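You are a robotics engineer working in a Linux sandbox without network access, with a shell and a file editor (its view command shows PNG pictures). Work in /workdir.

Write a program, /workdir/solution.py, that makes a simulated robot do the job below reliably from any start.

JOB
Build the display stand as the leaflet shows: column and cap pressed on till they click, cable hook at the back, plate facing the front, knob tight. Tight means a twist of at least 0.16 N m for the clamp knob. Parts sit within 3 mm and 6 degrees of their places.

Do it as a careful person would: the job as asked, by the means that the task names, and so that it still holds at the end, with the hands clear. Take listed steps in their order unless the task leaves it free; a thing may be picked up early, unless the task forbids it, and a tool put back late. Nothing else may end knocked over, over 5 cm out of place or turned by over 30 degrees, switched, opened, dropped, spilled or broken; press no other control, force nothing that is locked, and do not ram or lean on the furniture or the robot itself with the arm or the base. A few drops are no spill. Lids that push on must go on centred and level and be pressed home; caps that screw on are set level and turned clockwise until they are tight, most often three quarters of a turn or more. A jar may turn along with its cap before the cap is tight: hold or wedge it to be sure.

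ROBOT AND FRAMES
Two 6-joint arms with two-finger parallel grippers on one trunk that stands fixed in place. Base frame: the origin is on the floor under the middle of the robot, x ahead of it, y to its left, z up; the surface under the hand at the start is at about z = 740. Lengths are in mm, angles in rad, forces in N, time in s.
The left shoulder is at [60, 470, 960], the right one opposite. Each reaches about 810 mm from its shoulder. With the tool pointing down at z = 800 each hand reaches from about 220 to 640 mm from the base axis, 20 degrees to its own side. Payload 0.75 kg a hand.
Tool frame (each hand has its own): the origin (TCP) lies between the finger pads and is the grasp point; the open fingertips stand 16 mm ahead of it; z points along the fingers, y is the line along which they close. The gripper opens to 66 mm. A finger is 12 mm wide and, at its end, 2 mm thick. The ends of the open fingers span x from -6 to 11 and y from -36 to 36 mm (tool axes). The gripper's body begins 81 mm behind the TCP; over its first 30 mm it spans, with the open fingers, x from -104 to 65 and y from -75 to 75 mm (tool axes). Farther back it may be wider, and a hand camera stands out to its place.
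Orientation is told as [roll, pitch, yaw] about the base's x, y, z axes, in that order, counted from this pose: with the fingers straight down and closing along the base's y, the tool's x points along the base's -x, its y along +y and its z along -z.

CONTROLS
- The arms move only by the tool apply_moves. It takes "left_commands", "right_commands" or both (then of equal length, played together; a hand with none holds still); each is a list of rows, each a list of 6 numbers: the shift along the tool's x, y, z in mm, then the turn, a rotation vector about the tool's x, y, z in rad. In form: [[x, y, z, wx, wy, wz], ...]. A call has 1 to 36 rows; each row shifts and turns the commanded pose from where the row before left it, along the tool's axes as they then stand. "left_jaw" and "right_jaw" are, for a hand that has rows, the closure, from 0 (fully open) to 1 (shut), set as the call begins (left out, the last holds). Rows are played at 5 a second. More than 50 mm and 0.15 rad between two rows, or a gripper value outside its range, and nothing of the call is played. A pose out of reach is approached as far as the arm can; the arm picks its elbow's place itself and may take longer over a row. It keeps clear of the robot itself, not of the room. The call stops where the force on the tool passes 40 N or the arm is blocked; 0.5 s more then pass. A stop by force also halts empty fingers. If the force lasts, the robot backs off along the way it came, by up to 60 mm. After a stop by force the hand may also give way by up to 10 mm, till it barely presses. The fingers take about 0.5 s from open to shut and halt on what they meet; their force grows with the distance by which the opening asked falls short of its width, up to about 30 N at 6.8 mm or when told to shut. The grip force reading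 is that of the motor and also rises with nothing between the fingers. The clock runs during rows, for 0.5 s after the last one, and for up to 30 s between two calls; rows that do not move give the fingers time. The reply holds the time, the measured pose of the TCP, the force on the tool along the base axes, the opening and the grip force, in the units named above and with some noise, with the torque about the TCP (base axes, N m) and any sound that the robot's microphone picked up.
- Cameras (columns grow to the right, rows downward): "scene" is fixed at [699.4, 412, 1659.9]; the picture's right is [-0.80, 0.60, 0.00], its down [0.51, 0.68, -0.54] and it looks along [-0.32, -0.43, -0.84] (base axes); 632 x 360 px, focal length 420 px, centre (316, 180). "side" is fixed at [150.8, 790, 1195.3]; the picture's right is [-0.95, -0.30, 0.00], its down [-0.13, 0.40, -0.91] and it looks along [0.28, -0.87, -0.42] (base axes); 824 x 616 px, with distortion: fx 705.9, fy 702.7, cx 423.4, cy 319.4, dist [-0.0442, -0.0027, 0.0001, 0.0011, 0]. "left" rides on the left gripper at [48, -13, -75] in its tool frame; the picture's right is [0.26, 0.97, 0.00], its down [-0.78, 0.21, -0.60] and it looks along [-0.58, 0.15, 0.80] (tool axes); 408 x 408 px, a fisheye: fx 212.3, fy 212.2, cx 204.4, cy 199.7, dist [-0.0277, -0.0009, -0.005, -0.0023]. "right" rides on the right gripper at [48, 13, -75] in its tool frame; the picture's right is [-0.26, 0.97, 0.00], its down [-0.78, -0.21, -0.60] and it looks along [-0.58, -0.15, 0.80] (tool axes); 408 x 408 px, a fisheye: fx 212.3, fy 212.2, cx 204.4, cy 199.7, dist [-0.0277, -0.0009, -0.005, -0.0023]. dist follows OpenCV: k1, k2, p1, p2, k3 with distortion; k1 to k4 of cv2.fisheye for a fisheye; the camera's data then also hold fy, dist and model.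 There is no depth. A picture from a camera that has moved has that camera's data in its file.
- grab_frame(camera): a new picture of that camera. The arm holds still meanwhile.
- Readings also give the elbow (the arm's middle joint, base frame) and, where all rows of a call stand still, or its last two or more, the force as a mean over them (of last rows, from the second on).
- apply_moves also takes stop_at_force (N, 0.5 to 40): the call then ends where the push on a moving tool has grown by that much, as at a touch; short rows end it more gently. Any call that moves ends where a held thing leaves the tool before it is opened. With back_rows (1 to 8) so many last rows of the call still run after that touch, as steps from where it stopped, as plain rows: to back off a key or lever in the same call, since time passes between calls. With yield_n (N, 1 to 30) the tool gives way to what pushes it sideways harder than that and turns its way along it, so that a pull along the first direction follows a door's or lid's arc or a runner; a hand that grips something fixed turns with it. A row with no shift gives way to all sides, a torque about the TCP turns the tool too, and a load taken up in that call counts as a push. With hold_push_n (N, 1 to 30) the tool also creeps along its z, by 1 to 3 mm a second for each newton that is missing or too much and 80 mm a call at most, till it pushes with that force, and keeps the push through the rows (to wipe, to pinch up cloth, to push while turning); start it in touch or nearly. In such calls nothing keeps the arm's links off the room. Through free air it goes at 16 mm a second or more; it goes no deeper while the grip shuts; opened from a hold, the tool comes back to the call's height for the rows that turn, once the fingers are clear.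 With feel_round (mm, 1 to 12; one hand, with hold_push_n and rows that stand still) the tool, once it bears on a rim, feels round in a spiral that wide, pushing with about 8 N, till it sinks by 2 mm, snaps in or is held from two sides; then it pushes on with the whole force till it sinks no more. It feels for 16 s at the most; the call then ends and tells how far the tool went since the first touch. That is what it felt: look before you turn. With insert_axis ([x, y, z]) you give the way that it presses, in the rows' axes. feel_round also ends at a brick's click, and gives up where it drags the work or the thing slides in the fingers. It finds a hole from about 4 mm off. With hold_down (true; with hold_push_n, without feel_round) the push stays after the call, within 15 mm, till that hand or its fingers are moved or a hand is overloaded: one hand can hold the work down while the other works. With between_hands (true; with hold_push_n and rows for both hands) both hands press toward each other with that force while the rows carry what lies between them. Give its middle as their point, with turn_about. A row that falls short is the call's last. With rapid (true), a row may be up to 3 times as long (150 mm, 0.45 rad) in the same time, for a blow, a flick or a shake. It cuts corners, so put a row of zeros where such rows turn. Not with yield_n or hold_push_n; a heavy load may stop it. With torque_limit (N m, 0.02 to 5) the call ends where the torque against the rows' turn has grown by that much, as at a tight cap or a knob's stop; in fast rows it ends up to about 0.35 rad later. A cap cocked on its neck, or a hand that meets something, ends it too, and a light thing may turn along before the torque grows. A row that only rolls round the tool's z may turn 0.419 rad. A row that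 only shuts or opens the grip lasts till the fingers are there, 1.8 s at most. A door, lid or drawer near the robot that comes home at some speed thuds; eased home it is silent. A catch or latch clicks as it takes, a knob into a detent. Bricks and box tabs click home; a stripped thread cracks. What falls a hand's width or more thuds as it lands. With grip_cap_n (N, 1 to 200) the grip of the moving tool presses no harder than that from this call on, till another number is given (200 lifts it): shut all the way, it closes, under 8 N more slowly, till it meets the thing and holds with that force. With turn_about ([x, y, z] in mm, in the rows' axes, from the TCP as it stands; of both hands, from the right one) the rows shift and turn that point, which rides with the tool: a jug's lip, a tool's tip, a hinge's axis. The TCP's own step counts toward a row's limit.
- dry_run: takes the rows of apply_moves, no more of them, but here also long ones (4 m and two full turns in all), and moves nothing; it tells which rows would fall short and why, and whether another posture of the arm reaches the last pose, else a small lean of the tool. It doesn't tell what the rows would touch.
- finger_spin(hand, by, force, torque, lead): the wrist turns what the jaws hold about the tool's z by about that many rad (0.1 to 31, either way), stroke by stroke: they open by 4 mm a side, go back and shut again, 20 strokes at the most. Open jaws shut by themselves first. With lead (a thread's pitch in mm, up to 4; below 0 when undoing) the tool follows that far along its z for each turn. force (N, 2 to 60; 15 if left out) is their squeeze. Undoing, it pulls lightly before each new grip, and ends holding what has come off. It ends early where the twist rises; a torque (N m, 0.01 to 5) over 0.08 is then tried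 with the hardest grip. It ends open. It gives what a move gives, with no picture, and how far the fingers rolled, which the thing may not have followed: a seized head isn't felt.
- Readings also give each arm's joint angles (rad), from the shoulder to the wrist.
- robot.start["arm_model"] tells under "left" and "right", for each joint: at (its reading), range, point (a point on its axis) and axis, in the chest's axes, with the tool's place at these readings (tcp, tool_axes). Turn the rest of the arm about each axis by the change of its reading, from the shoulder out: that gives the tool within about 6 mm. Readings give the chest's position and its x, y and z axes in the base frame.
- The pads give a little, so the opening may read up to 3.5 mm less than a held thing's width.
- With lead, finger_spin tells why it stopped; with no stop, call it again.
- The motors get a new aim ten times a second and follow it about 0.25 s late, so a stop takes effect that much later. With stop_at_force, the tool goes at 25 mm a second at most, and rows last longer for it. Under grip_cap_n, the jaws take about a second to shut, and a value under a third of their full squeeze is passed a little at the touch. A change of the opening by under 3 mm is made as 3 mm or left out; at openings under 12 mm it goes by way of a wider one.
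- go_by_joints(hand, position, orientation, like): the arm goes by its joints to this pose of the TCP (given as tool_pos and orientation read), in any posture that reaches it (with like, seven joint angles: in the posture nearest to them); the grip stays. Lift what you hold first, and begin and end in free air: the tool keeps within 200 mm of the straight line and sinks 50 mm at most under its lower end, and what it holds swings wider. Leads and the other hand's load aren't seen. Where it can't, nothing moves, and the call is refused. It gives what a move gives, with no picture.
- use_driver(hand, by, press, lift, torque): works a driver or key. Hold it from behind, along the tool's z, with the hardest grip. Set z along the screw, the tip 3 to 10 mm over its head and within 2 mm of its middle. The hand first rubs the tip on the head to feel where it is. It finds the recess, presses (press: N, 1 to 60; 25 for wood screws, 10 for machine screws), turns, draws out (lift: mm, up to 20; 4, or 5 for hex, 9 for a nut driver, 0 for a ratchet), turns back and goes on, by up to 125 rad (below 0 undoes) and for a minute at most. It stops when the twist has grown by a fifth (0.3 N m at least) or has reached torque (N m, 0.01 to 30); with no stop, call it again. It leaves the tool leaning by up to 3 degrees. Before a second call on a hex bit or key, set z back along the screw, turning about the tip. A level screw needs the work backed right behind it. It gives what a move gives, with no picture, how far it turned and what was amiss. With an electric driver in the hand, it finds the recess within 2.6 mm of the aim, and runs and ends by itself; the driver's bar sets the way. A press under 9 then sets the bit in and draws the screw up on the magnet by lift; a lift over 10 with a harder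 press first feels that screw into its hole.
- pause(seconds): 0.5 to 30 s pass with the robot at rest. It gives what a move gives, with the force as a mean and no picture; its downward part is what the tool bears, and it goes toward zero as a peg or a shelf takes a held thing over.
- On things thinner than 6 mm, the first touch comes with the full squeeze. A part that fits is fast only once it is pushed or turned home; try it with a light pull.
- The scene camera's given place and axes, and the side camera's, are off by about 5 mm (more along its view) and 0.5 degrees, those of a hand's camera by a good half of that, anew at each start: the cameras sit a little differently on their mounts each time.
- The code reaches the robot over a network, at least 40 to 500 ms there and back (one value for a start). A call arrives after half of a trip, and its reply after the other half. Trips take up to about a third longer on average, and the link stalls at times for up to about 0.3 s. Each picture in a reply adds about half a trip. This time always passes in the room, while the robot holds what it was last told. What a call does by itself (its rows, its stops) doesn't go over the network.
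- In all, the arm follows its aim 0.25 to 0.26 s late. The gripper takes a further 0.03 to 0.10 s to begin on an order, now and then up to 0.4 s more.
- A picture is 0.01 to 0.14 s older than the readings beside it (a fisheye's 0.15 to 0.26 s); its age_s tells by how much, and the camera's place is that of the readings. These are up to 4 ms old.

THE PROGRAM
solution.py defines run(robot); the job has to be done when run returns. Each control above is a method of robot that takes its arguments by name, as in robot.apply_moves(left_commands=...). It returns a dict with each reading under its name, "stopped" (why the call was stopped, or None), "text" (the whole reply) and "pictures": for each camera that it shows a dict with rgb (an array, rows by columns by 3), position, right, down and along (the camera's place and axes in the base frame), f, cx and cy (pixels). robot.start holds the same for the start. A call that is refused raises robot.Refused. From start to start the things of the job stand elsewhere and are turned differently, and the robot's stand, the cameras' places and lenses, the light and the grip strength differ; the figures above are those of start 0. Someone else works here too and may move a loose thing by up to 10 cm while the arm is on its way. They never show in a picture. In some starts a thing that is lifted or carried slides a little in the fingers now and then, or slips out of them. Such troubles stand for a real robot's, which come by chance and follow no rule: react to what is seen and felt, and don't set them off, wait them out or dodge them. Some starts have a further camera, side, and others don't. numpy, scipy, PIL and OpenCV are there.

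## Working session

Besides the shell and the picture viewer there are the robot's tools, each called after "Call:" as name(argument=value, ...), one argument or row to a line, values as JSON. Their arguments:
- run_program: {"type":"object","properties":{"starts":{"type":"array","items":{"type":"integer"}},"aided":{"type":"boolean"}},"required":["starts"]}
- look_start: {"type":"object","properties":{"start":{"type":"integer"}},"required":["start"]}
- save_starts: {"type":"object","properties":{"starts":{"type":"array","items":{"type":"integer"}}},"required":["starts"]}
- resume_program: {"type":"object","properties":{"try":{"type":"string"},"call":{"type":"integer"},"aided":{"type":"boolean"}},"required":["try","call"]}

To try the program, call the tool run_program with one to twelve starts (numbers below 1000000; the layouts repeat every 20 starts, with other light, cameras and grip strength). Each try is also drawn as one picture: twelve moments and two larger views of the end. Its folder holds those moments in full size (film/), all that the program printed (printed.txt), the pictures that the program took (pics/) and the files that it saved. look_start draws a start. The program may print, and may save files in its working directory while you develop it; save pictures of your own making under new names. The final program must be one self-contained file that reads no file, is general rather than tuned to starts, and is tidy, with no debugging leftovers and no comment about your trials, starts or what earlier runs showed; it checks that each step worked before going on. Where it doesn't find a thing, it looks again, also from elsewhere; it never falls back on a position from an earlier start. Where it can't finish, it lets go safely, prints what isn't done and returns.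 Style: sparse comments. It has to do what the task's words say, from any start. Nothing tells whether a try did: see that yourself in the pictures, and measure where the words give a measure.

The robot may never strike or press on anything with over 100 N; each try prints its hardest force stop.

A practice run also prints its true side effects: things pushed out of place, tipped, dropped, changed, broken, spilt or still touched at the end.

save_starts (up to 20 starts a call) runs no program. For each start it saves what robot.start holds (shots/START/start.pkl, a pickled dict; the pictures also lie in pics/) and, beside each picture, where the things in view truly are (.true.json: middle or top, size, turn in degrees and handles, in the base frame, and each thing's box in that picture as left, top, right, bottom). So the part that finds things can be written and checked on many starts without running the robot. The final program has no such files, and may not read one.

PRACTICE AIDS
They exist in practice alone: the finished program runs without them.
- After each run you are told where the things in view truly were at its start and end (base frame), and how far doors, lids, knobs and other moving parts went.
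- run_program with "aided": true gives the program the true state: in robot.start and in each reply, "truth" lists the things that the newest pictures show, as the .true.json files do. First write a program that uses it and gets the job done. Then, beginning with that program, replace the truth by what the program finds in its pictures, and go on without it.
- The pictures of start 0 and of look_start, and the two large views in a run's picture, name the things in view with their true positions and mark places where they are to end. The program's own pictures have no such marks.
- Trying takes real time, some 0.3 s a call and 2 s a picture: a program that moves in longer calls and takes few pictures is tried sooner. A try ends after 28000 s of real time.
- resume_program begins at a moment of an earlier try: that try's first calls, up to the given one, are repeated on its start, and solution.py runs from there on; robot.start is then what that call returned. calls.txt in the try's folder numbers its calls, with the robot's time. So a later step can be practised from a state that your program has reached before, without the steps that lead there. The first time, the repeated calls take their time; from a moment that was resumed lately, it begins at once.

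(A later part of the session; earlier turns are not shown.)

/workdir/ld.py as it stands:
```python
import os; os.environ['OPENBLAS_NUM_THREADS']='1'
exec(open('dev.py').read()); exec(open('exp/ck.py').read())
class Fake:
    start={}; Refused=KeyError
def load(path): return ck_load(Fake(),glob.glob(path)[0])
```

```bash
cd /workdir; cat src/plan.py
```

```text
# Choosing grasps and places

APPROACH, LIFT, HOVER = 60.0, 45.0, 15.0
STAGING = 1.5
SLACK = 12.0
# The plate creeps along as the knob is turned, so it starts this far the other way
PLATE_LEAD = 0.17
# How far a part tips forward on its post
SAG = {"arm": 0.025, "plate": 0.04}
RINGS = {"boot": 19.8, "clip": 14.0, "spacer": 35.0, "arm": 34.2}

# Where the pads go: point, width there, number of directions, extra cost
HOLDS = {
    "foot": [((0, 0, 32), 29, 4, 0)],
    "column": [((0, 0, z), 36, 4, cost) for z, cost in ((172, 0), (145, 0.1), (118, 0.1), (95, 0.3), (45, 0.8))],
    "boot": [((0, 0, 11), 53, 4, 0)],
    "clip": [((0, 0, 9.5), 47, 2, 0)],
    "spacer": [((0, 0, 21), 45, 4, 0)],
    "arm": [((38, 0, 20), 26, 2, 0), ((0, 0, 20), 49, 2, 0.2)],
    "washer": [((0, 0, 3), 26, 12, 0), ((0, 0, 7.5), 26, 12, 0.5)],
    "plate": [((0, 0, 17), 26, 2, 0), ((-4, 0, 20), 26, 2, 0.3)],
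    "cap": [((0, 0, 12), 37, 4, 0), ((0, 0, 9), 37, 4, 0.3)],
    "knob": [((0, 0, 12), 31.5, 12, 0)],
}


class OutOfReach(Trouble):
    """No grasp was found."""


def turns_of(kind):
    return pose(R=rz(np.arange(TURNS[kind]) * 2 * np.pi / TURNS[kind]))


def tilt(tools):
    return np.pi - lean(tools)


class Grasps:
    """Tool poses in a part's frame. Those of one family differ only by a turn that leaves the part the same."""

    def __init__(self, kind, tool, width, cost, family, least):
        self.kind, self.tool, self.least = kind, np.array(tool), least
        self.width, self.cost = np.broadcast_to(width, len(tool)), np.broadcast_to(cost, len(tool))
        self.family = np.unique(family, axis=0, return_inverse=True)[1].ravel()

    def best_of_family(self, cost):
        return np.stack([cost[..., self.family == f].min(-1) for f in range(self.family.max() + 1)], -1)[..., self.family]

    def gaps(self, tools, obstacles, chosen):
        """The open hand's distance from obstacles, for a row of poses for each of the chosen grasps."""
        gap = np.zeros(tools.shape[:2])
        for width in np.unique(self.width[chosen]):
            k = chosen & (self.width == width)
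            gap[k] = empty_hand(width + SLACK).gap(tools[k].reshape(-1, 4, 4), obstacles, 8).reshape(k.sum(), -1)
        return gap


@functools.cache
def all_grasps(kind):
    rows = []
    for index, (point, width, count, cost) in enumerate(HOLDS[kind]):
        for angle, k in itertools.product(np.radians(np.arange(-180, 180, 7.5)), range(count)):
            tool = aim(point, 2 * np.pi * k / count, angle) @ pose(-PAD * [kind != "knob", 1, 1])
            rows.append((tool, width, cost + 0.3 * (angle < -0.01), (index, angle, k * (TURNS[kind] == 1))))
    grasps = Grasps(kind, *zip(*rows), 0.8)
    way_in = backed(grasps.tool[:, None], np.array([0, 15, 30, 45]))
    fits = grasps.gaps(way_in, [(SHAPES[kind], pose())], np.ones(len(rows), bool)).min(1) > 1
    return Grasps(kind, *zip(*itertools.compress(rows, fits)), 0.8)


def present_grasp(arm):
    kind = arm.held.kind
    return Grasps(kind, turns_of(kind) @ inv(arm.held.T), round(arm.width + 1.5), 0.0, [0] * TURNS[kind], -1.5)


class Step:
    """The place of one part on the stand: on a post of its base, whose tip it meets at the height entry over its seat."""

    def __init__(self, kind, base, seat, tip, fall, before):
        self.kind, self.base, self.entry, self.fall = kind, base, tip - seat[2], fall
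        self.seat = pose(seat, rz(PLATE_LEAD * (kind == "plate")))
        self.rest = self.seat @ pose(R=ry(SAG.get(kind, 0.0)))
        self.on_foot = next((s.on_foot for s in before if s.kind == base), pose()) @ self.seat
        self.stand = [(SHAPES["foot"], pose()), (FLOOR, pose(-BOARD_TOP * UP))]
        self.stand += [(SHAPES[s.kind], s.on_foot) for s in before]
        self.part, self.fast = None, False
        self.regrasps = self.searches = self.pushes = 0

    def detour(self):
        """The cost of putting the part down to take it anew."""
        return STAGING * (1 + self.regrasps)

    @functools.lru_cache(40)
    def fit(self, grasps):
        """For each grasp: how ill it suits this step, and how low over the seat the hand can bring the part."""
        heights = np.linspace(self.entry + HOVER, 0, int(self.entry / 6) + 4)
        tools = raised(self.on_foot @ grasps.tool[:, None], heights)
        angle = tilt(grasps.tool)
        steepest = {"knob": 0.1, "column": 2.0}.get(self.kind, 1.2)
        free = grasps.gaps(tools, self.stand, angle < steepest) > grasps.least + 2
        reached = np.cumprod(free, 1).sum(1)
        low = heights[np.maximum(reached - 1, 0)]
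        cost = 0.008 * np.clip(low - 50, 0, None) + 0.4 * (low > 92) + 3 * np.clip(angle - 1, 0, None)
        return np.where((low <= self.fall) & (angle < steepest), cost, np.inf), low


def make_steps():
    steps = []
    for kind, base, seat, tip, fall in (
            ("column", "foot", (0, 0, FOOT_TOP), STUB_TOP, 0), ("boot", "column", (0, 0, 0), COLUMN_LENGTH, 165),
            ("clip", "column", (0, 0, 19.8), COLUMN_LENGTH, 145), ("spacer", "column", (0, 0, 33.8), COLUMN_LENGTH, 130),
            ("spacer", "column", (0, 0, 68.8), COLUMN_LENGTH, 95), ("arm", "column", (0, 0, 103.8), COLUMN_LENGTH, 40),
            ("washer", "arm", (STUD_X, 0, 34.2), STUD_TOP, 25), ("plate", "arm", (STUD_X, 0, 39.2), STUD_TOP, 15),
            ("cap", "column", (0, 0, COLUMN_LENGTH - 6), COLUMN_LENGTH, 0), ("knob", "arm", (STUD_X, 0, 65.4), STUD_TOP, 0)):
        steps.append(Step(kind, base, seat, tip, fall, list(steps)))
    return steps


# Drawn by its stub, the foot rolls like a cart whose axle lies this far ahead of the stub.
AXLE = 132.0


def trail(F, directions, lengths, step=10.0):
    """The poses of the foot as its stub is drawn along straight lines."""
    poses, yaw = [], heading(F)
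    for gone in np.arange(step, lengths.max() + 1, step):
        yaw = yaw - (gone <= lengths) * np.sin(directions - yaw) * step / AXLE
        poses.append(pose(F[..., :3, 3] + np.minimum(gone, lengths)[:, None] * rz(directions)[..., 0], rz(yaw)))
    return np.stack(poses, 1)


class Planner:
    """Rates grasps for both arms: costs come in arrays whose last two axes run over the arms and the grasps."""

    def __init__(self, scene, arms):
        self.scene, self.arms = scene, arms
        self.tried = []

    def costs(self, grasps, tools, usable, obstacles=None):
        """The cost of running through a row of tool poses for each grasp: strain, and the risk of touching things."""
        usable = np.broadcast_to(usable, tools.shape[:-3])
        costs = np.full((len(self.arms),) + usable.shape, np.inf)
        for cost, arm in zip(costs, self.arms):
            q = arm.solve(tools[usable], arm.solve(tools[usable][:, :1]))
            jump = np.abs(np.diff(q, axis=1)).max((1, 2), initial=0) > 0.9
            cost[usable] = strain(q, grasps.least < 0).max(1) + 2 * jump + 0.25 * tilt(tools[usable][:, 0]) ** 2
            if obstacles:
                fore = arm.links(q)[0]
                cost[usable] += np.where(FOREARM_CLOUD.gap(fore[:, -2], obstacles, 8) < 5, np.inf, 0)
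        if obstacles:
            gap = grasps.gaps(tools, obstacles, np.isfinite(costs).any(0)).min(1)
            costs += np.where(gap < grasps.least, np.inf, 0.012 * (8 - gap) ** 2)
        return np.moveaxis(costs, 0, -2)

    def take(self, grasps, T, obstacles=None):
        """The cost of picking a part up from the poses T, or of putting it down there."""
        G = T[..., None, :, :] @ grasps.tool
        ways = [backed(G, APPROACH), backed(G, APPROACH / 2), G, raised(G, LIFT)] if obstacles else [G]
        lever = norm((apply(G, PAD) - apply(T, MIDDLES[grasps.kind])[..., None, :])[..., :2])
        steepest = 1.9 if grasps.kind == "column" else 1.1
        extra = grasps.cost + (lever / (40 if grasps.kind == "column" else 80)) ** 2
        return self.costs(grasps, np.stack(ways, -3), tilt(G) < steepest, obstacles) + extra[..., None, :]

    def seat(self, step, grasps, foot, obstacles=None):
        """The cost of bringing a part to its place on the stand."""
        fit, low = step.fit(grasps)
        heights = np.stack([low * 0 + step.entry + HOVER, low, (low + step.entry) / 2], 1)[:, :3 if obstacles else 1]
        tools = foot[..., None, None, :, :] @ raised(step.on_foot @ grasps.tool[:, None], heights)
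        return fit + (3 if step.kind == "knob" else 1.5) * self.costs(grasps, tools, np.isfinite(fit), obstacles)

    def around_stand(self, part):
        foot = self.scene.parts("foot")[0]
        return foot.T, self.scene.obstacles([part] + [t for t in self.scene.things if t.root() is foot])

    def spots(self, kind, obstacles, highest):
        """Poses in which a part could be put down on the board or the foot, clear of other things."""
        scene = self.scene
        points = apply(scene.board.T, lift(list(itertools.product(range(-120, 121, 20), range(-280, 281, 20))), 0))
        points[:, 2] = scene.ground(points)
        ring = points[:, None] + 32 * rz(np.arange(8) * np.pi / 4)[..., 0]
        room = np.min([shape.distance(apply(inv(T), points + 30 * UP)) for shape, T in obstacles], 0)
        points = points[(scene.ground(ring) == points[:, 2:]).all(1) & (room > 29) & (points[:, 2] <= highest)]
        S = []
        for rest in RESTS[kind]:
            yaws = np.arange(0, 2 * np.pi / (TURNS[kind] if abs(rest[2, 2]) > 0.99 else 1) - 0.01, np.pi / 8)
            S.append((pose(points[:, None], rz(yaws)) @ rest).reshape(-1, 4, 4))
        upright = np.concatenate([np.full(len(s), i == 0) for i, s in enumerate(S)])
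        return np.concatenate(S), upright

    def staging(self, step, part, grasps, picking, keep_clear=()):
        """The best spot to put a part down and take it anew: total cost, pose, and the costs of the first grasps."""
        kind, second = step.kind, all_grasps(step.kind)
        obstacles = self.scene.obstacles([part]) + list(keep_clear)
        onward = second.best_of_family(self.seat(step, second, *self.around_stand(part)))
        S, upright = self.spots(kind, obstacles, BOARD_TOP + FOOT_TOP * (not keep_clear))
        cloud = Cloud(SKINS[kind], 0.0)

        def rate(S, upright, obstacles=None):
            first = picking + grasps.best_of_family(self.take(grasps, S, obstacles))
            then = (self.take(second, S, obstacles) + onward).min((-2, -1))
            return first.min((-2, -1)) + np.minimum(then, 8 + 2 * lean(S)) + 0.5 * ~upright, first

        best = np.inf, None, picking + np.inf
        for chosen in (upright, ~upright):
            if best[0] < 8 or not chosen.any():
                break
            pool = np.flatnonzero(chosen)
            pool = self.scene.random.permutation(pool)[:900]
            pool = pool[cloud.gap(raised(S[pool], 12), obstacles, 12) > 7]
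            rough = rate(S[pool], upright[pool])[0]
            for _ in range(25):
                if not len(pool) or rough.min() >= best[0]:
                    break
                k = pool[rough.argmin()]
                points = apply(S[k], SKINS[kind])
                if np.ptp(self.scene.ground(points)) == 0:
                    cost, first = rate(S[k], upright[k], obstacles)
                    best = min(best, (cost, S[k], first), key=lambda b: b[0])
                rough = np.where(pool == k, np.inf, rough + 0.3 * (norm(S[pool, :3, 3] - S[k, :3, 3]) < 30))
        return best

    def best(self, grasps, costs):
        """The cheapest grasp; those like one that has just been tried cost more."""
        repeats = np.zeros(costs.shape)
        for a, tool in self.tried:
            repeats[a] += norm(difference(tool, grasps.tool)[:, 3:]) < 0.3
        a, g = np.unravel_index((costs + 0.4 * repeats ** 2).argmin(), costs.shape)
        if not np.isfinite(costs[a, g]):
            raise OutOfReach(f"neither hand can get at the {grasps.kind}")
        self.tried.append((a, grasps.tool[g]))
        return self.arms[a], grasps.tool[g], grasps.width[g]

    def choose_pick(self, step, part, keep_clear=()):
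        """The arm, the tool's pose in the part's frame and the width for taking a part up."""
        grasps = all_grasps(part.kind)
        picking = self.take(grasps, part.T, self.scene.obstacles([part]))
        total = picking + grasps.best_of_family(self.seat(step, grasps, *self.around_stand(part)))
        if keep_clear or total.min() > picking.min() + step.detour() + 0.5:
            cost, _, first = self.staging(step, part, grasps, picking, keep_clear)
            if keep_clear or cost + step.detour() < total.min():
                total = first
        return self.best(grasps, total)

    def choose_touch(self, part, tools, width):
        """The same for the easiest of some given tool poses."""
        grasps = Grasps(part.kind, tools, width, 0.0, range(len(tools)), 0.5)
        G = part.where() @ grasps.tool
        ways = backed(G[:, None], np.array([APPROACH, APPROACH / 2, 0]))
        return self.best(grasps, self.costs(grasps, ways, tilt(G) < 1.1, self.scene.obstacles([part])))

    def choose_rake(self, part):
        """For a ring that cannot be grasped where it lies: a pose for the fingertips in its bore, and a pull."""
        scene, grasps, cloud = self.scene, all_grasps(part.kind), Cloud(SKINS[part.kind], 0.0)
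        obstacles, best = scene.obstacles([part]), (np.inf, None)
        for way, length in itertools.product(rz(np.arange(16) * np.pi / 8)[..., 0], (35, 60, 90)):
            path = pose(np.outer(np.linspace(0, length, 10), way)) @ part.T
            gap, ground = cloud.gap(raised(path, 10), obstacles, 6), scene.ground(apply(path, SKINS[part.kind]))
            downhill = (np.diff(ground.max(1)) <= 0).all() and np.ptp(ground[-1]) == 0
            if downhill and gap.min() >= gap[0] - 1 and scene.on_table(path[-1, :3, 3]):
                end = raised(path[-1], ground[-1, 0] - part.T[2, 3])
                cost = self.take(grasps, end, obstacles).min() + length / 60
                best = min(best, (cost, length * way), key=lambda b: b[0])
        if best[1] is None:
            raise OutOfReach(f"the {part.kind} cannot be drawn to a better place")
        tools = [aim((RINGS[part.kind] - 8) * UP, yaw, slant) @ pose(-TIP)
                 for yaw in np.arange(16) * np.pi / 8 for slant in np.arange(0, 0.8, 0.1)]
        return *self.choose_touch(part, tools, 0)[:2], best[1]

    def choose_view(self, part, anew=False):
        """An arm and its joint readings for a clear, slanting view of a part; anew, from elsewhere than now."""
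        scene, random, best = self.scene, self.scene.random, (np.inf, None, None)
        spots, obstacles = apply(part.where(), SPOTS[part.kind]), scene.obstacles()
        middle = spots.mean(0)
        for arm in self.arms:
            x, y, _ = middle - shoulder(arm.name)
            G = aim(np.zeros(3), np.arctan2(y, x) + random.uniform(-1.4, 1.4, 150), random.uniform(-0.2, 0.6, 150))
            ray = G[:, :3, :3] @ arm.mount.T[:3, :3] @ unit([0, -0.3, 1])
            eyes = middle - random.uniform(150, 260, (150, 1)) * ray
            G[:, :3, 3] = eyes - G[:, :3, :3] @ arm.mount.T[:3, 3]
            q = arm.solve(G)
            costs = strain(q) + 0.2 * norm((q - arm.q) * [2, 2, 1, 1, 1, 0.5]) + norm(eyes - middle) / 200
            costs += 4 * np.clip(0.6 - norm(ray[:, :2]), 0, None)
            costs += 3 * anew * (norm(eyes - apply(arm.where(), arm.mount.T[:3, 3])) < 110)
            costs[scene.gap(arm, q, empty_hand(OPEN), obstacles) < 25] = np.inf
            for k in np.argsort(costs)[:20]:
                hidden = np.any([t.shape.blocked(apply(inv(t.where()), spots), apply(inv(t.where()), eyes[k]), -1)
                                 for t in scene.things[1:] if t is not part], 0)
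                best = min(best, (costs[k] + 3 * hidden.mean(), arm, q[k]), key=lambda b: b[0])
        if not np.isfinite(best[0]):
            raise Trouble(f"the {part.kind} cannot be looked at")
        return best[1:]

    def choose_seat(self, step, arm):
        """For the part in the hand: the cost, its pose on its base, and how low the hand can bring it."""
        grasps = present_grasp(arm)
        cost = self.seat(step, grasps, *self.around_stand(arm.held))[self.arms.index(arm)]
        k = cost.argmin()
        return cost[k], step.seat @ turns_of(step.kind)[k], step.fit(grasps)[1][k]

    def choose_spot(self, step, arm, keep_clear=()):
        """The cost of putting down the part in the hand, and its pose there."""
        grasps = present_grasp(arm)
        picking = np.array([[0 if a is arm else np.inf] for a in self.arms])
        cost, spot, _ = self.staging(step, arm.held, grasps, picking, keep_clear)
        if spot is None:
            return cost, None
        return cost, spot @ turns_of(step.kind)[self.take(grasps, spot, self.scene.obstacles())[self.arms.index(arm)].argmin()]

    def foot_costs(self, steps, feet):
        """How hard the given steps would be with the foot at each of these poses."""
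        total, taken = 0.0, []
        for step in steps:
            grasps = all_grasps(step.kind)
            seating = grasps.best_of_family(self.seat(step, grasps, feet))
            cost = seating.min((1, 2)) + STAGING + 1
            for part in [p for p in self.scene.parts(step.kind) if p.parent is None and p not in taken][:1]:
                taken.append(part)
                picking = self.take(grasps, part.T, self.scene.obstacles(taken))
                if np.isfinite(picking).any():
                    cost = np.minimum(cost, (picking - picking.min() + seating).min((1, 2)))
            total = total + np.minimum(cost, 20)
        return total

    def choose_drag(self, foot, steps):
        """The next straight pull that brings the foot within easy reach, and the parts in its way; None if it may stay."""
        scene, random = self.scene, self.scene.random
        first = trail(foot.T, random.uniform(-np.pi, np.pi, 2500), 10.0 * random.integers(2, 14, 2500))
        second = trail(first[:, -1], random.uniform(-np.pi, np.pi, 2500), 10.0 * random.integers(-8, 12, 2500).clip(0))
        paths = np.concatenate([np.broadcast_to(foot.T, (2500, 1, 4, 4)), first, second], 1)
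        legs = norm(np.diff(paths[..., :3, 3][:, [0, first.shape[1], -1]], axis=1))
        outline = SKINS["foot"][SKINS["foot"][:, 2] < 1]
        outline = lift(outline[ConvexHull(outline[:, :2]).vertices, :2], 10)
        overhang = (np.abs(apply(inv(scene.board.T) @ paths, outline) - scene.board.shape.centre) - scene.board.shape.half)[..., :2].max((2, 3))
        stud = norm((apply(paths[:, -1], [STUD_X, 0, 0]) - shoulder("right"))[:, :2])
        chosen = np.flatnonzero((overhang.max(1) < max(45, overhang[0, 0] + 3)) & (stud < 560))
        cost = 0.006 * legs.sum(1) + 0.4 * (legs[:, 1] > 0) + 0.02 * overhang[:, -1].clip(0) + 0.9
        chosen = chosen[np.argsort(cost[chosen])][:400]
        costs = self.foot_costs(steps, np.concatenate([foot.T[None], paths[chosen, -1]]))
        best = costs[0], None
        cloud = Cloud(SKINS["foot"][np.abs(SKINS["foot"][:, 2] - 10) < 4.5], 0.0)
        grasps = all_grasps("foot")
        parts = [t for t in scene.things[1:] if t.root() is not foot]
        for total, k in sorted(zip(costs[1:] + cost[chosen], chosen))[:150]:
            if total >= best[0]:
                break
            hits = [(gap < min(7, gap[0] - 1)).any() for gap in (cloud.gap(paths[k], [o], 10) for o in scene.fixtures + [(t.shape, t.T) for t in parts])]
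            blockers = list(itertools.compress(parts, hits[len(scene.fixtures):]))
            total += (STAGING + 1) * len(blockers)
            if total < best[0] and not any(hits[:len(scene.fixtures)]):
                path = paths[k, :int(legs[k, 0] / 10 + 1.5)]
                G = path[None, [0, len(path) // 2, -1]] @ grasps.tool[:, None]
                tools = np.concatenate([backed(G[:, :1], APPROACH), G], 1)
                pulling = self.costs(grasps, tools, tilt(grasps.tool) < 1.1, scene.obstacles([foot] + blockers)) + grasps.cost
                a, g = np.unravel_index(pulling.argmin(), pulling.shape)
                if total + pulling.min() < best[0]:
                    best = total + pulling.min(), (self.arms[a], grasps.tool[g], path, blockers, paths[k])
        return best[1]
```

```bash
cd /workdir; cat src/work.py; cat exp/dbg.py exp/ck.py exp/util.py
```

```text
# Looking at things and handling them

PARK = (290, 340, 1020, 0, 0)
LOOKOUTS = np.array([(420, 40, 1010, 0.7, 0.15), (360, 110, 1010, 0.5, -0.2), (530, 180, 1010, 0, 0.2),
                     (530, 330, 1010, -0.6, -0.2), (380, 280, 1010, 0.9, -0.1), PARK])
# Parts that are easy to tell come first
SEARCH_ORDER = (["foot"], ["arm", "plate", "knob", "clip", "boot", "cap"], ["washer", "spacer", "spacer", "column"])


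class Missing(Trouble):
    def __init__(self, thing):
        super().__init__(f"the {thing.kind} is not where it was")
        self.thing = thing


def posture(arm, x, outward, z, yaw, slant):
    side = SIDE[arm.name]
    return inverse(arm.name, aim([x, -side * outward, z], side * yaw, slant))


class Worker:
    def __init__(self, robot):
        self.robot, self.belief = robot, Belief()
        self.scene = Scene(self.belief)
        self.arms = [Arm(robot, self.belief, name) for name in SIDE]
        self.planner = Planner(self.scene, self.arms)
        self.views, self.mishaps = [], 0
        for arm, partner in itertools.permutations(self.arms):
            arm.partner = partner

    def park(self, arm):
        if norm(arm.q - posture(arm, *PARK)) > 0.1:
            self.scene.travel(arm, posture(arm, *PARK))

    def go(self, arm, q, opening=None):
        self.park(arm.partner)
        self.scene.travel(arm, q, opening)

    def shoot(self, arm, keep=False):
        while self.views and not keep:
            self.views.pop().node.forget()
        for thing in self.scene.things:
            if thing.rest is not None:
                thing.fade(thing.rest, PLAY[thing.kind], 0.85)
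        self.views.append(arm.picture())
        self.views[-1].screens = bodies(arm.partner)
        return self.views[-1]

    def look(self, arm, *doubtful):
        """Fits the estimates to a new picture. The doubtful things may have shifted, and have to be seen."""
        scene, view = self.scene, self.shoot(arm)
        self.belief.absorb([scene.sight(view, t) for t in scene.things if t.root() not in doubtful])
        for thing in [thing for thing in doubtful if scene.refit(view, thing) < 0.36]:
            raise Missing(thing)
        return view

    def search(self, groups, rests):
        """Looks over the table, and then again from elsewhere, till a part of each listed kind is found."""
        scene, views = self.scene, []
        for lap in range(2):
            for arm, lookout in itertools.product(self.arms, LOOKOUTS):
                q = posture(arm, *lookout + lap * scene.random.uniform(-1, 1, 5) * [50, 50, 30, 0.5, 0.15])
                if np.isfinite(strain(q)) and scene.gap(arm, q[None], hand_cloud(OPEN, arm.held), scene.obstacles()) > 20:
                    self.go(arm, q, None if arm.held else OPEN)
                    if scene.anchor(self.shoot(arm, bool(views))):
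                        views.append(self.views[-1])
            for on_foot in (False, True) if views else ():
                groups = [scene.find(kinds, views, rests, on_foot) for kinds in groups if kinds]
                if not any(groups):
                    return
                rests = all_rests

    def reach(self, arm, part, tool, width):
        """Brings the fingers to a pose in a part's frame, checking on the way that the part is still there."""
        planned = part.where() @ tool
        self.go(arm, arm.solve(backed(planned, APPROACH)), min(width + SLACK, OPEN) if width else 0)
        self.look(arm, part.root())
        if norm(difference(planned, part.where() @ tool) * spread_of(1, 50)) > 15:
            raise Trouble(f"the {part.kind} has shifted")
        arm.straight(backed(part.where() @ tool, 22), 12)
        self.look(arm, part.root())
        arm.settle(backed(part.where() @ tool, 22), 2.5)
        arm.straight(part.where() @ tool, 6, learn=False)

    def grasp(self, arm, part, tool, width):
        self.reach(arm, part, tool, width)
        if arm.settle(part.where() @ tool, 1.8) > 4.5:
            raise Trouble(f"the fingers did not get round the {part.kind}")
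        arm.grip(0)
        if not width - 5 < arm.width < width + 4:
            raise Trouble(f"the fingers did not shut on the {part.kind}")

    def pick(self, arm, part, tool, width):
        self.grasp(arm, part, tool, width)
        part.hand_to(arm, np.zeros(6))
        part.loosen(spread_of(1.2, 0.03), tool @ pose(PAD))
        arm.held, arm.held_width = part, arm.width
        self.mishaps, self.planner.tried = 0, []
        centred = spread_of([99, 0.4, 99], [0.02, 9, 0.02 if TURNS[part.kind] < 12 else 9])
        self.belief.update([Tie(lambda: part.guess() @ tool @ pose(PAD), pose(PAD), centred)], (1, 1))
        arm.straight(raised(arm.where(), LIFT), 8)
        self.look(arm, part)

    def put(self, arm, spot):
        part = arm.held
        self.go(arm, arm.solve(raised(spot, LIFT) @ inv(part.T)))
        with contextlib.suppress(Missing):
            self.look(arm, part)
        arm.straight(raised(spot, 6) @ inv(part.T))
        arm.settle(raised(spot, 6) @ inv(part.T), 3)
        arm.straight(raised(spot, -1.5) @ inv(part.T), 2, learn=False)
        part.hand_to(None, spread_of(1, 0.02))
        self.scene.level(part)
        self.let_go(arm)

    def let_go(self, arm):
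        arm.held = None
        arm.relax()
        arm.grip(min(arm.width + SLACK + 2, OPEN))
        self.scene.withdraw(arm)

    def rake(self, arm, part, tool, pull):
        """Draws a ring along by the shut fingertips in its bore."""
        self.reach(arm, part, tool, 0)
        G = part.where() @ tool
        arm.settle(G, 2, TIP)
        for beyond in (14, 0):
            arm.straight(pose(pull + beyond * unit(pull)) @ G, 5, learn=False)
        part.become(pose(pull) @ part.T, spread_of([4, 4, 3], [0.05, 0.05, 0.15]))
        self.scene.withdraw(arm)
        self.look(arm, part)

    def drag(self, arm, foot, tool, path):
        """Slides the foot by its stub."""
        self.grasp(arm, foot, tool, HOLDS["foot"][0][1])
        path = foot.T @ inv(path[0]) @ path
        poses, force = np.concatenate([line(a, b, 3) for a, b in zip(path @ tool, path[1:] @ tool)]), 4.0
        for _ in range(30):
            here = arm.where()[:3, 3]
            k = norm(poses[:, :3, 3] - here).argmin()
            G = poses[min(k + 5, len(poses) - 1)]
            if k >= len(poses) - 2 or force > 30 or arm.exert(G, [force * unit((G[:3, 3] - here) * [1, 1, 0])] * 2, PAD):
                break
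            force += 0.25 * np.clip(norm(G[:3, 3] - here) - norm(arm.where()[:3, 3] - here) - 2, -8, 12)
        arm.relax()
        T = arm.where() @ inv(tool)
        foot.become(pose(lift(T[:2, 3], BOARD_TOP), rz(heading(T))), spread_of([3, 3, 0.3], [0.003, 0.003, 0.08]))
        self.scene.board.loosen(spread_of([1.5, 1.5, 0], [0, 0, 0.005]))
        self.let_go(arm)
        self.look(arm, foot)

    def recover(self, trouble):
        """Frees the hands after a trouble, and forgets what has turned out wrong."""
        self.mishaps += 1
        for arm in self.arms:
            if arm.held:
                arm.play([arm.command] * 3, check=False)
            if arm.lost_hold():
                self.scene.lose(arm.held)
                arm.held = None
            if self.scene.gap(arm, arm.q[None], hand_cloud(arm.width, arm.held), self.scene.obstacles()) < 12:
                self.scene.withdraw(arm) if arm.held else self.let_go(arm)
        if isinstance(trouble, Missing) and not trouble.thing.parent:
            self.find_again(trouble.thing)

    def find_again(self, thing):
        """Searches for a thing that has been moved; what is on it goes with it."""
        scene = self.scene
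        if not any(arm.held for arm in self.arms):
            arm, q = self.planner.choose_view(thing)
            self.go(arm, q, OPEN)
            with contextlib.suppress(Missing):
                return self.look(arm, thing)
        family = [t for t in scene.things if t.root() is thing]
        scene.things = [t for t in scene.things if t not in family]
        known = scene.parts(thing.kind)
        try:
            self.search([[thing.kind]], all_rests)
        finally:
            for found in [t for t in scene.parts(thing.kind) if t not in known]:
                thing.become(found.guess(), np.zeros(6))
                scene.lose(found)
            scene.things += family

    def persist(self, advance, tries):
        """Works on, recovering from each trouble, till advance reports that it is through."""
        last = None
        for _ in range(tries):
            try:
                if last:
                    trouble, last = last, None
                    self.recover(trouble)
                if advance():
                    return
            except Trouble as trouble:
                print(f"Trouble: {trouble}.")
                last = trouble
        raise Defeat(last or "it did not work after many tries")


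import time
CUR={}; LOG=[]; T0=time.time(); FROM=None; SNAP=True
def pr(*a): print(f'[{JOB.robot.n}]',*a,flush=True)
def fmt(T): return f'({T[0,3]:.1f},{T[1,3]:.1f},{T[2,3]:.1f} y{np.degrees(heading(T)):.1f} t{np.degrees(lean(T)):.1f})'
def f6(d): return '['+' '.join(f'{x:.1f}' for x in d*spread_of(1,57.3))+']'
def overlay(view,items,scale=2,gamma=0.7):
    im=cv2.resize((255*(view.rgb/255.)**gamma).astype(np.uint8),None,fx=scale,fy=scale,interpolation=cv2.INTER_CUBIC)
    for shape,X,others in items:
        p,t,m,w,c=view.edges(shape,X,others)
        if not len(p): continue
        uv,n,J=view.linearise(X,p,t,m); o,st=view.search(uv,n,1)
        for q,a,b in zip(uv,o,st):
            cv2.circle(im,tuple(((q+0.5)*scale*16-8).astype(int)),12,(0,255,0) if abs(a)<0.8 and b>0.3 else (255,0,255),-1,cv2.LINE_AA,4)
    return im
def snap(view,things,tag):
    im=overlay(view,[(t.shape,inv(view.node.T)@t.where(),[(o.shape,o.where()) for o in things if o is not t]) for t in things])
    cv2.imwrite(f'v{JOB.robot.n:04d}_{tag}.jpg',im[...,::-1])
def wrap_method(cls,name,before=None,after=None):
    f=getattr(cls,name)
    def g(s,*a,**k):
        m=before(s,*a,**k) if before else None
        r=f(s,*a,**k)
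        if after: after(r,m,s,*a,**k)
        return r
    setattr(cls,name,g)
def true_of(kind,near):
    c=[t for t in JOB.robot.truth or [] if NAMES.get(t['name'],[0])[0]==kind]
    if not c: return ''
    t=min(c,key=lambda t:norm(t['centre']-near[:3,3])); return f"true{t['centre']} y{t['yaw']-90:.0f} t{t['tilt']} mine{apply(near,NAMES[t['name']][1]).round(0)}"
def _refit(r,m,s,view,thing):
    pr(f'    refit {thing.kind} {r:.2f} moved {f6(difference(m,thing.T))}')
    CUR['tag']=thing.kind
wrap_method(Scene,'refit',lambda s,v,t:t.T,_refit)
def _cf(r,m,s,view,thing,*a):
    pr(f'    seen on post {thing.kind} {r:.2f} {fmt(thing.T)}',true_of(thing.kind,thing.where())); snap(view,s.things,'post_'+thing.kind)
wrap_method(Scene,'choose_fit',None,_cf)
wrap_method(Scene,'find',None,lambda r,m,s,kinds,views,*a:pr('  find',kinds,len(views),'views; missing',r))
def _call(r,m,s,control,**o):
    for l in r['text'].split('\n'):
        if not l.startswith(('t:','left_','right_','chest','stops so far')) and 'joints allow' not in l and l.strip(): pr('   >>',l[:200])
wrap_method(Arm,'call',None,_call)
def _settle(r,m,s,G,*a,**k): pr(f'    settle {r:.1f} in {JOB.robot.n-m} calls {f6(difference(G,s.where()))}')
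wrap_method(Arm,'settle',lambda s,*a,**k:JOB.robot.n,_settle)
wrap_method(Worker,'reach',lambda s,arm,part,tool,w:pr(f'  reach {arm.name} {part.kind} at {fmt(part.where())} tilt {np.degrees(tilt(part.where()@tool)):.0f} q {arm.solve(part.where()@tool)}',true_of(part.kind,part.where())))
wrap_method(Worker,'pick',None,lambda r,m,s,arm,part,tool,w:pr(f'  picked width {arm.width} off {f6(difference(pose(PAD),part.T@tool@pose(PAD)))}'))
wrap_method(Worker,'put',lambda s,arm,spot:pr('  put',fmt(spot)))
wrap_method(Worker,'drag',lambda s,arm,foot,tool,path:pr('  drag',fmt(path[0]),fmt(path[-1])),lambda r,m,s,arm,foot,*a:pr('  dragged',fmt(foot.T),true_of('foot',foot.T)))
def _inst(s,step,arm,seat,low): CUR.update(step=step,seat=seat); pr(f'  install {step.kind} {arm.name} low {low:.0f} entry {step.entry:.0f} tilt {np.degrees(tilt(s.part(step.base).where()@seat@inv(arm.held.T))):.0f}')
wrap_method(Job,'install',_inst,lambda r,m,s,*a:CUR.clear())
_look0=Worker.look
def _look(s,arm,*d):
    try: return _look0(s,arm,*d)
    finally:
        snap(s.views[-1],s.scene.things,d[0].kind if d else 'x')
        if 'step' in CUR and arm.held: pr('     on seat',f6(difference(s.part(CUR['step'].base).where()@CUR['seat'],arm.held.where())))
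Worker.look=_look
wrap_method(Arm,'exert',None,lambda r,m,s,G,forces,*a,**k:pr(f'    exert {norm(forces[0]):.0f} d {(s.where()-G)[:3,3].round(1)} F {JOB.robot.last[s.name+"_force"]}'))
wrap_method(Arm,'roll',None,lambda r,m,arm,a,st,**k:pr(f'    roll {a:.2f} to {arm.q[5]:.2f} twist {arm.twist} w {arm.width} {r}'))
wrap_method(Arm,'learn',None,lambda r,m,arm,short,side:pr(f'        learn {arm.name[0]} short {(1e3*short).round()} side {side.round(1)} bias {(1e3*arm.bias).round()} lag {(1e3*arm.lag).round()}'))
wrap_method(Arm,'grip',None,lambda r,m,arm,o:pr(f'    grip {o:.0f} -> {arm.width}'))
wrap_method(Arm,'feel_for_hole',lambda arm:pr('    feel'))
wrap_method(Worker,'rake',lambda s,arm,part,tool,pull:pr('  rake',pull),lambda r,m,s,arm,part,*a:pr('  raked',fmt(part.T),true_of(part.kind,part.T)))
wrap_method(Worker,'find_again',lambda s,t:pr('  find_again',t.kind))
wrap_method(Job,'push_home',lambda s,t:pr('  push_home',t.kind))
wrap_method(Job,'press_with_tips',lambda s,t:pr('  press_with_tips',t.kind))
wrap_method(Job,'seek',lambda s,t:pr('  seek',t.kind))
wrap_method(Room,'withdraw',lambda s,a:pr('    withdraw',a.name))
def _anch(r,m,s,view): pr('    anchor',r)
wrap_method(Scene,'anchor',None,_anch)
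def _surv(r,m,s):
    for t in s.scene.things: pr('   ',t.kind,fmt(t.T),true_of(t.kind,t.T))
wrap_method(Job,'survey',None,_surv)
wrap_method(Job,'twist_home',None,lambda r,m,s,arm:pr(f'    twist_home {r} {arm.q[5]:.2f} twist {arm.twist}'))
wrap_method(Job,'swivel',lambda s,p,a:pr(f'  swivel {np.degrees(a):.1f}'))
class Stop(Exception): pass
TROUBLES=[0]; MOST=9
def _rec(s,t):
    TROUBLES[0]+=t is not None
    if TROUBLES[0]>MOST: raise Stop()
wrap_method(Worker,'recover',_rec)
def _adv(s,*a):
    name=a[0].kind if a else 'near'; ck_save(s,name); pr('==',name,f'real {time.time()-T0:.0f} sim {JOB.robot.t:.0f}')
wrap_method(Job,'advance',_adv)
def run(robot):
    try: run2(robot)
    except Stop: print('STOPPED: too many troubles')
def run2(robot):
    global JOB
    if FROM:
        JOB=ck_load(robot,FROM)
        try: JOB.build()
        except Defeat as t: print('gave up',t)
        JOB.clear_hands()
    else:
        JOB=Job(Counter(robot)); JOB.run()
    pr('end',f'real {time.time()-T0:.0f}')
import pickle,io,os
class Counter:
    def __init__(s,robot,n=0): s.__dict__.update(r=robot,n=n,start=robot.start,Refused=robot.Refused,truth=robot.start.get('truth'),last=robot.start,t=0)
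    def __getattr__(s,k):
        f=getattr(s.r,k)
        def g(**o):
            r=f(**o); s.n+=1; s.last=r; s.t=r.get('t',s.t)
            if 'truth' in r and r.get('pictures'): s.truth=r['truth']
            return r
        return g
def ck_save(job,name):
    robot=job.robot; ids={id(v):k for k,v in SHAPES.items()}
    class P(pickle.Pickler):
        def persistent_id(self,o):
            if isinstance(o,type) and globals().get(o.__name__) is o: return ('class',o.__name__)
            if o is robot: return ('robot',0)
            if id(o) in ids: return ('shape',ids[id(o)])
    with open(f'ck_{robot.n:04d}_{name}.pkl','wb') as f: P(f).dump(job)
def ck_load(robot,path):
    robot=Counter(robot,int(os.path.basename(path).split('_')[1]))
    class U(pickle.Unpickler):
        def persistent_load(self,p): return globals()[p[1]] if p[0]=='class' else robot if p[0]=='robot' else SHAPES[p[1]]
    return U(open(path,'rb')).load()
import pickle,time
np.set_printoptions(suppress=True,linewidth=170,precision=2)
NAMES={'display stand foot':('foot',(55,0,28)),'column boot':('boot',(0,0,10)),'cable clip':('clip',(-14,0,7)),'height spacer':('spacer',(0,0,17.5)),'stand arm':('arm',(29.5,0,39.5)),'swivel washer':('washer',(0,0,2.5)),'mounting plate':('plate',(18,0,13)),'stand column':('column',(0,0,100)),'clamp knob':('knob',(0,0,8.5)),'column cap':('cap',(0,0,9)),'cream parts board':('board',(0,0,26))}
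def true_things(tl):
    out=[]
    for t in tl:
        if t['name'] not in NAMES: continue
        n,c=NAMES[t['name']]; R=rz(np.radians(t['yaw']-90))
        if n=='plate': R=R@ry(np.radians(3))
        T=pose(np.array(t['centre'])-R@c,R)
        if n not in('plate','washer') and not t['tilt']: T[2,3]=748 if n=='board' else t['foot_top_z'][0]
        out.append((n,T,t['tilt']))
    return out
```

```bash
cd /workdir; cat src/job.py; cat rp.py ed.py
```

```text
# The job

CLICKING = ("column", "cap")
PRESSES = (10, 15, 19, 22, 25, 28, 31, 34)
# Feeling for the post would swing these thin rings round in the fingers, so they are first set down anew this often
PECKS = {"boot": 4, "clip": 2}
PITCH, STROKE, KNOB_OPENING = 1.25, 2.4, 40.0
TIGHT = 0.34


class Job(Worker):
    def __init__(self, robot):
        super().__init__(robot)
        self.steps, self.done, self.site = make_steps(), 0, pose()

    def run(self):
        try:
            self.persist(self.survey, 2)
            self.build()
        except (Defeat, self.robot.Refused) as reason:
            print(f"Giving up: {reason}. Not done: {', '.join(step.kind for step in self.steps[self.done:])}.")
        self.clear_hands()

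    def build(self):
        for step in self.steps[self.done:]:
            self.persist(functools.partial(self.advance, step), 30)
            print(f"The {step.kind} is on.")
            self.done += 1

    def clear_hands(self):
        for arm in self.arms:
            try:
                self.recover(None)
                if arm.held:
                    spot = self.planner.choose_spot(self.step_of(arm.held), arm)[1]
                    self.let_go(arm) if spot is None else self.put(arm, spot)
                self.park(arm)
            except (Trouble, self.robot.Refused) as trouble:
                print(f"The {arm.name} hand may not be clear: {trouble}.")

    def part(self, kind):
        return self.scene.parts(kind)[0]

    def step_of(self, part):
        return next(step for step in self.steps if step.kind == part.kind and step.part in (None, part))

    def holder(self):
        return next((arm for arm in self.arms if arm.held), None)

    def survey(self):
        self.park(self.arms[0])
        self.search(SEARCH_ORDER, usual_rests)
        if not self.scene.parts("foot"):
            raise Trouble("the foot was not found")
        self.scene.furnish()
        return True

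    def advance(self, step):
        """Takes a step one stage further. Returns whether it is complete."""
        arm = self.holder()
        if step.part:
            return self.secure(step)
        if step.kind == "column" and norm((self.part("foot").T - self.site)[:3, 3]) > 20:
            self.draw_near()
        elif not arm:
            self.fetch(step)
        elif arm.held.kind != step.kind:
            self.set_down(arm)
        else:
            self.deliver(step, arm)
        return False

    def draw_near(self):
        """Slides the foot to where both hands can work on it, after clearing its way."""
        foot = self.part("foot")
        plan = self.planner.choose_drag(foot, self.steps)
        if not plan:
            self.site = foot.T
            return
        arm, tool, path, blockers, whole_way = plan
        keep_clear = [(foot.shape, T) for T in whole_way[::-3]]
        for part in [holder.held for holder in self.arms if holder.held] + blockers:
            if not part.parent:
                hand, grip, width = self.planner.choose_pick(self.step_of(part), part, keep_clear)
                self.pick(hand, part, grip, width)
            self.set_down(part.parent, keep_clear)
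        self.drag(arm, foot, tool, path)

    def set_down(self, arm, keep_clear=()):
        spot = self.planner.choose_spot(self.step_of(arm.held), arm, keep_clear)[1]
        if spot is None:
            raise Trouble(f"there is no room to put the {arm.held.kind} down")
        self.put(arm, spot)

    def fetch(self, step):
        parts = [part for part in self.scene.parts(step.kind) if not part.parent]
        if len(parts) < sum(later.kind == step.kind for later in self.steps[self.done:]):
            return self.seek(step)
        for part in parts:
            with contextlib.suppress(OutOfReach):
                arm, tool, width = self.planner.choose_pick(step, part)
                return self.pick(arm, part, tool, width)
        if step.kind not in RINGS or lean(part.T) > 0.3:
            self.find_again(part)
            raise OutOfReach(f"neither hand can get at the {step.kind}")
        arm, tool, pull = self.planner.choose_rake(part)
        self.rake(arm, part, tool, pull)

    def seek(self, step):
        """Looks for a missing part by turns on its post, onto which it may have dropped, and on the table."""
        step.searches += 1
        if step.searches > 8:
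            raise Defeat(f"the {step.kind} was not found")
        if step.searches % 2:
            step.part = Thing(self.belief, step.kind, step.rest, np.zeros(6), self.part(step.base))
            step.part.rest_at(step.rest)
            self.scene.things.append(step.part)
        else:
            self.search([[step.kind]], all_rests)

    def deliver(self, step, arm):
        """Installs the part in the hand, or puts it down where it can be taken in a better way."""
        cost, seat, low = self.planner.choose_seat(step, arm)
        cost += 3 * max(self.mishaps - 1, 0)
        if cost > step.detour() + 0.5:
            other, spot = self.planner.choose_spot(step, arm)
            if spot is not None and other + step.detour() <= cost:
                step.regrasps += 1
                return self.put(arm, spot)
        if not np.isfinite(cost):
            raise Trouble(f"the {step.kind} can neither be installed nor put down")
        self.install(step, arm, seat, low)

    def install(self, step, arm, seat, low):
        part, base = arm.held, self.part(step.base)
        arm.heard = ""
        self.thread(arm, base, seat, step.entry)
        G, origin = raised(base.where() @ seat, low) @ inv(part.T), part.T[:3, 3]
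        step.part, part.parent, arm.held = part, base, None
        part.rest_at(step.rest)
        if step.kind != "knob":
            self.lead_down(arm, G, origin)
        if step.kind in CLICKING:
            step.fast = self.press(arm, G, origin)
        self.let_go(arm)

    def thread(self, arm, base, seat, entry):
        """Gets the part in the hand onto the tip of its post."""
        part, planned, misses = arm.held, arm.held.T, 0

        def goal(height):
            return raised(base.where() @ seat, height) @ inv(part.T)

        def offset():
            return difference(base.where() @ seat, part.where())

        def entered():
            if offset()[2] < entry - 3.5:
                self.look(arm, part)
            return offset()[2] < entry - 3.5 and norm(offset()[:2]) < 4 and norm(offset()[3:5]) < 0.1

        self.go(arm, arm.solve(goal(entry + HOVER)))
        for _ in range(9):
            self.look(arm, part, base.root())
            if norm(difference(planned, part.T)[3:]) > 0.15:
                raise Trouble(f"the {part.kind} has swung round in the fingers")
            near = norm(offset()[:2]) < 5
            arm.settle(goal(entry + 8), 1.2, part.T[:3, 3])
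            if near and norm(offset()[:2]) < 2.5:
                arm.straight(goal(max(entry - 11, 0)), 4, learn=False)
                if entered():
                    return
                misses += 1
                if misses > PECKS.get(part.kind, 0) and norm(offset()[3:5]) < 0.1:
                    arm.feel_for_hole()
                    if entered():
                        return
            if offset()[2] < entry + 4:
                arm.straight(raised(arm.where(), entry + HOVER - offset()[2]))
        raise Trouble(f"the {part.kind} does not go onto its place")

    def lead_down(self, arm, G, point):
        arm.straight(G, learn=False)
        for force in (6, 12):
            if (arm.where() - G)[2, 3] > 6:
                arm.exert(G, [-force * UP] * 2, point)

    def press(self, arm, G, point):
        """Pushes down ever harder, till a click is heard."""
        for force in PRESSES:
            if "snap" in arm.heard or arm.exert(G, [-force * UP] * 2, point):
                break
        arm.relax()
        return "snap" in arm.heard

    def inspect(self, step):
        """Looks at a part on its post. Returns how high it is over its seat, or None if it is not there."""
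        part = step.part
        turns = np.arange(-0.7, 0.51, 0.05) if step.kind == "plate" else [0.0]
        poses = [raised(step.rest, height) @ pose(R=rz(turn)) for height in np.arange(0, step.entry, 1.5) for turn in turns]
        for attempt in range(3):
            arm, q = self.planner.choose_view(part, attempt > 0)
            self.go(arm, q, OPEN)
            if self.scene.choose_fit(self.look(arm, part.root()), part, poses):
                return part.T[2, 3] - step.seat[2, 3]
        return None

    def secure(self, step):
        """Checks a part on its post and works on what is amiss. Returns whether all is well."""
        part, height = step.part, self.inspect(step)
        if height is None:
            self.scene.lose(part)
            step.part, step.fast = None, False
            raise Trouble(f"the {step.kind} is not on its post")
        if step.kind == "knob":
            return self.clamp(step, height)
        if step.kind in CLICKING and not step.fast:
            self.press_with_tips(step)
        elif not step.fast and height > (6 if step.base == "arm" else 3) + step.pushes:
            self.push_home(step)
        else:
            part.rest_at(step.rest @ pose(R=rz(heading(inv(step.rest) @ part.T) * (step.kind == "plate"))))
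            return True
        return False

    def press_with_tips(self, step):
        point = [14.6, 0, COLUMN_LENGTH] if step.kind == "column" else [0, 0, 18]
        tools = [turn @ aim(point, 0, slant) @ pose(-TIP) for turn in turns_of(step.kind) for slant in np.arange(0, 0.9, 0.1)]
        arm, tool, _ = self.planner.choose_touch(step.part, tools, 0)
        arm.heard = ""
        self.reach(arm, step.part, tool, 0)
        step.fast = self.press(arm, step.part.where() @ tool, TIP)
        self.scene.withdraw(arm)

    def push_home(self, step):
        """Takes hold of a part that is stuck on its post, and leads it down."""
        part, grasps = step.part, all_grasps(step.kind)
        fit, low = step.fit(grasps)
        usable = np.isfinite(fit) & (grasps.width == grasps.width[0])
        step.pushes += 1
        arm, tool, width = self.planner.choose_touch(part, grasps.tool[usable], grasps.width[0])
        self.grasp(arm, part, tool, width)
        lowest = low[norm(difference(tool, grasps.tool)).argmin()]
        height = min(lowest, part.T[2, 3] - step.seat[2, 3])
        self.lead_down(arm, raised(part.parent.where() @ step.seat, height - 3) @ tool, PAD)
        part.rest_at(step.rest)
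        self.let_go(arm)

    # The knob

    def clamp(self, step, height):
        plate = self.part("plate")
        if not step.fast:
            self.tighten(step, height)
            return False
        if self.inspect(self.step_of(plate)) is None:
            raise Trouble("the plate cannot be seen")
        askew = wrap(heading(plate.where()) - heading(self.part("foot").T))
        if abs(askew) < 0.055:
            return True
        self.slacken(step)
        self.swivel(plate, 0.03 - askew)
        return False

    def at_knob(self, arm, height, roll):
        """The joint readings that put the hand's roll axis on the stud, with the pads round the knob."""
        middle = apply(self.part("arm").where() @ self.steps[-1].seat, (HOLDS["knob"][0][0][2] + height + PAD[2]) * UP)
        return np.r_[arm.solve(aim(middle) @ arm.flange.T @ arm.drift.T)[:5], SIDE[arm.name] * roll]

    def come_to_knob(self, height, roll):
        arm = min(self.arms, key=lambda a: strain(self.at_knob(a, 0, 0), True) + strain(self.at_knob(a, 50, 0), True))
        self.go(arm, self.at_knob(arm, height + 50, roll), KNOB_OPENING + 4)
        for above in (20, 0):
            self.look(arm, self.part("foot"))
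            arm.straight(arm.links(self.at_knob(arm, height + above, roll))[1], 5)
        return arm

    def hold_knob(self, arm, height, roll):
        arm.settle(arm.links(self.at_knob(arm, height, roll))[1], 1.5, PAD * UP)
        arm.grip(0)
        if not 26 < arm.width < 34:
            raise Trouble("the fingers did not shut on the knob")

    def tighten(self, step, height):
        arm = self.come_to_knob(height, -STROKE)
        for _ in range(13):
            self.hold_knob(arm, height, -STROKE)
            if arm.roll(2 * STROKE - 0.3, 0.3 if height > 3.5 else 0.13, torque_limit=0.25) and self.twist_home(arm):
                step.fast, height = True, 0
                break
            turned = SIDE[arm.name] * arm.q[5] + STROKE
            height = max(height - PITCH * turned / (2 * np.pi), 0)
            arm.grip(KNOB_OPENING)
            arm.roll(-turned, 0.4)
        step.part.rest_at(raised(step.rest, height))
        self.let_go(arm)

    def twist_home(self, arm):
        """Turns on in small steps till the twist tells that the knob is tight."""
        arm.relax()
        for turn in [0.05] + [0.03] * 12:
            arm.roll(turn, 0.1)
            if arm.twist > TIGHT:
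                return True
        return False

    def slacken(self, step):
        arm = self.come_to_knob(0, 1.0)
        self.hold_knob(arm, 0, 1.0)
        step.fast = False
        arm.roll(-2.0, 0.13)
        self.let_go(arm)

    def swivel(self, plate, angle):
        """Turns the plate on the stud by the top edge of its blade."""
        tools = [aim([46.6, 0, 52], yaw, slant) @ pose(-PAD) for yaw in (np.pi / 2, -np.pi / 2) for slant in np.arange(-0.4, 0.7, 0.1)]
        goal = plate.T @ pose(R=rz(angle))
        arm, tool, width = self.planner.choose_touch(plate, tools, 3.2)
        self.grasp(arm, plate, tool, width)
        plate.rest_at(goal)
        arm.straight(plate.where() @ tool, 2, learn=False)
        arm.settle(plate.where() @ tool, 1.0)
        self.let_go(arm)


def run(robot):
    Job(robot).run()
exec(open('ld.py').read())
import undist
def picture(run,n):
    d=glob.glob(f'runs/{run}*')[0]
    grabs=[int(l.split()[0]) for l in open(d+'/calls.txt') if 'grab_frame' in l]
    F=[f for f in sorted(glob.glob(d+'/pics/*.png'),key=lambda f:int(f.split('/')[-1].split('_')[0])) if not f.split('/')[-1].startswith('000_')]
    f=F[grabs.index(n)]; return f.split('_')[-1][:-4],undist.load(f)
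def at(job,run,n):
    name,pic=picture(run,n); arm=[a for a in job.arms if a.name==name][0]
    arm.angles=inverse(name,camera_pose(pic)@inv(arm.given_mount))
    job.robot.__dict__['grab_frame']=lambda camera:{'pictures':{name:pic}}
    return arm
src=open('exp/dbg.py').read()
exec(src[src.index('def fmt'):src.index('def snap')])
def draw(view,things,scale=2): return overlay(view,[(t.shape,inv(view.node.T)@t.where(),[(o.shape,o.where()) for o in things if o is not t]) for t in things],scale)
def sub(f,a,b,n=1):
    f=f if '/' in f else f'src/{f}.py'
    s=open(f).read(); assert s.count(a)>=1,(f,a); open(f,'w').write(s.replace(a,b) if n==0 else s.replace(a,b,n))
def cut(f,a,b,new):
    f=f if '/' in f else f'src/{f}.py'
    s=open(f).read(); i=s.index(a); j=s.index(b,i+1) if b else len(s); open(f,'w').write(s[:i]+new+s[j:])
```

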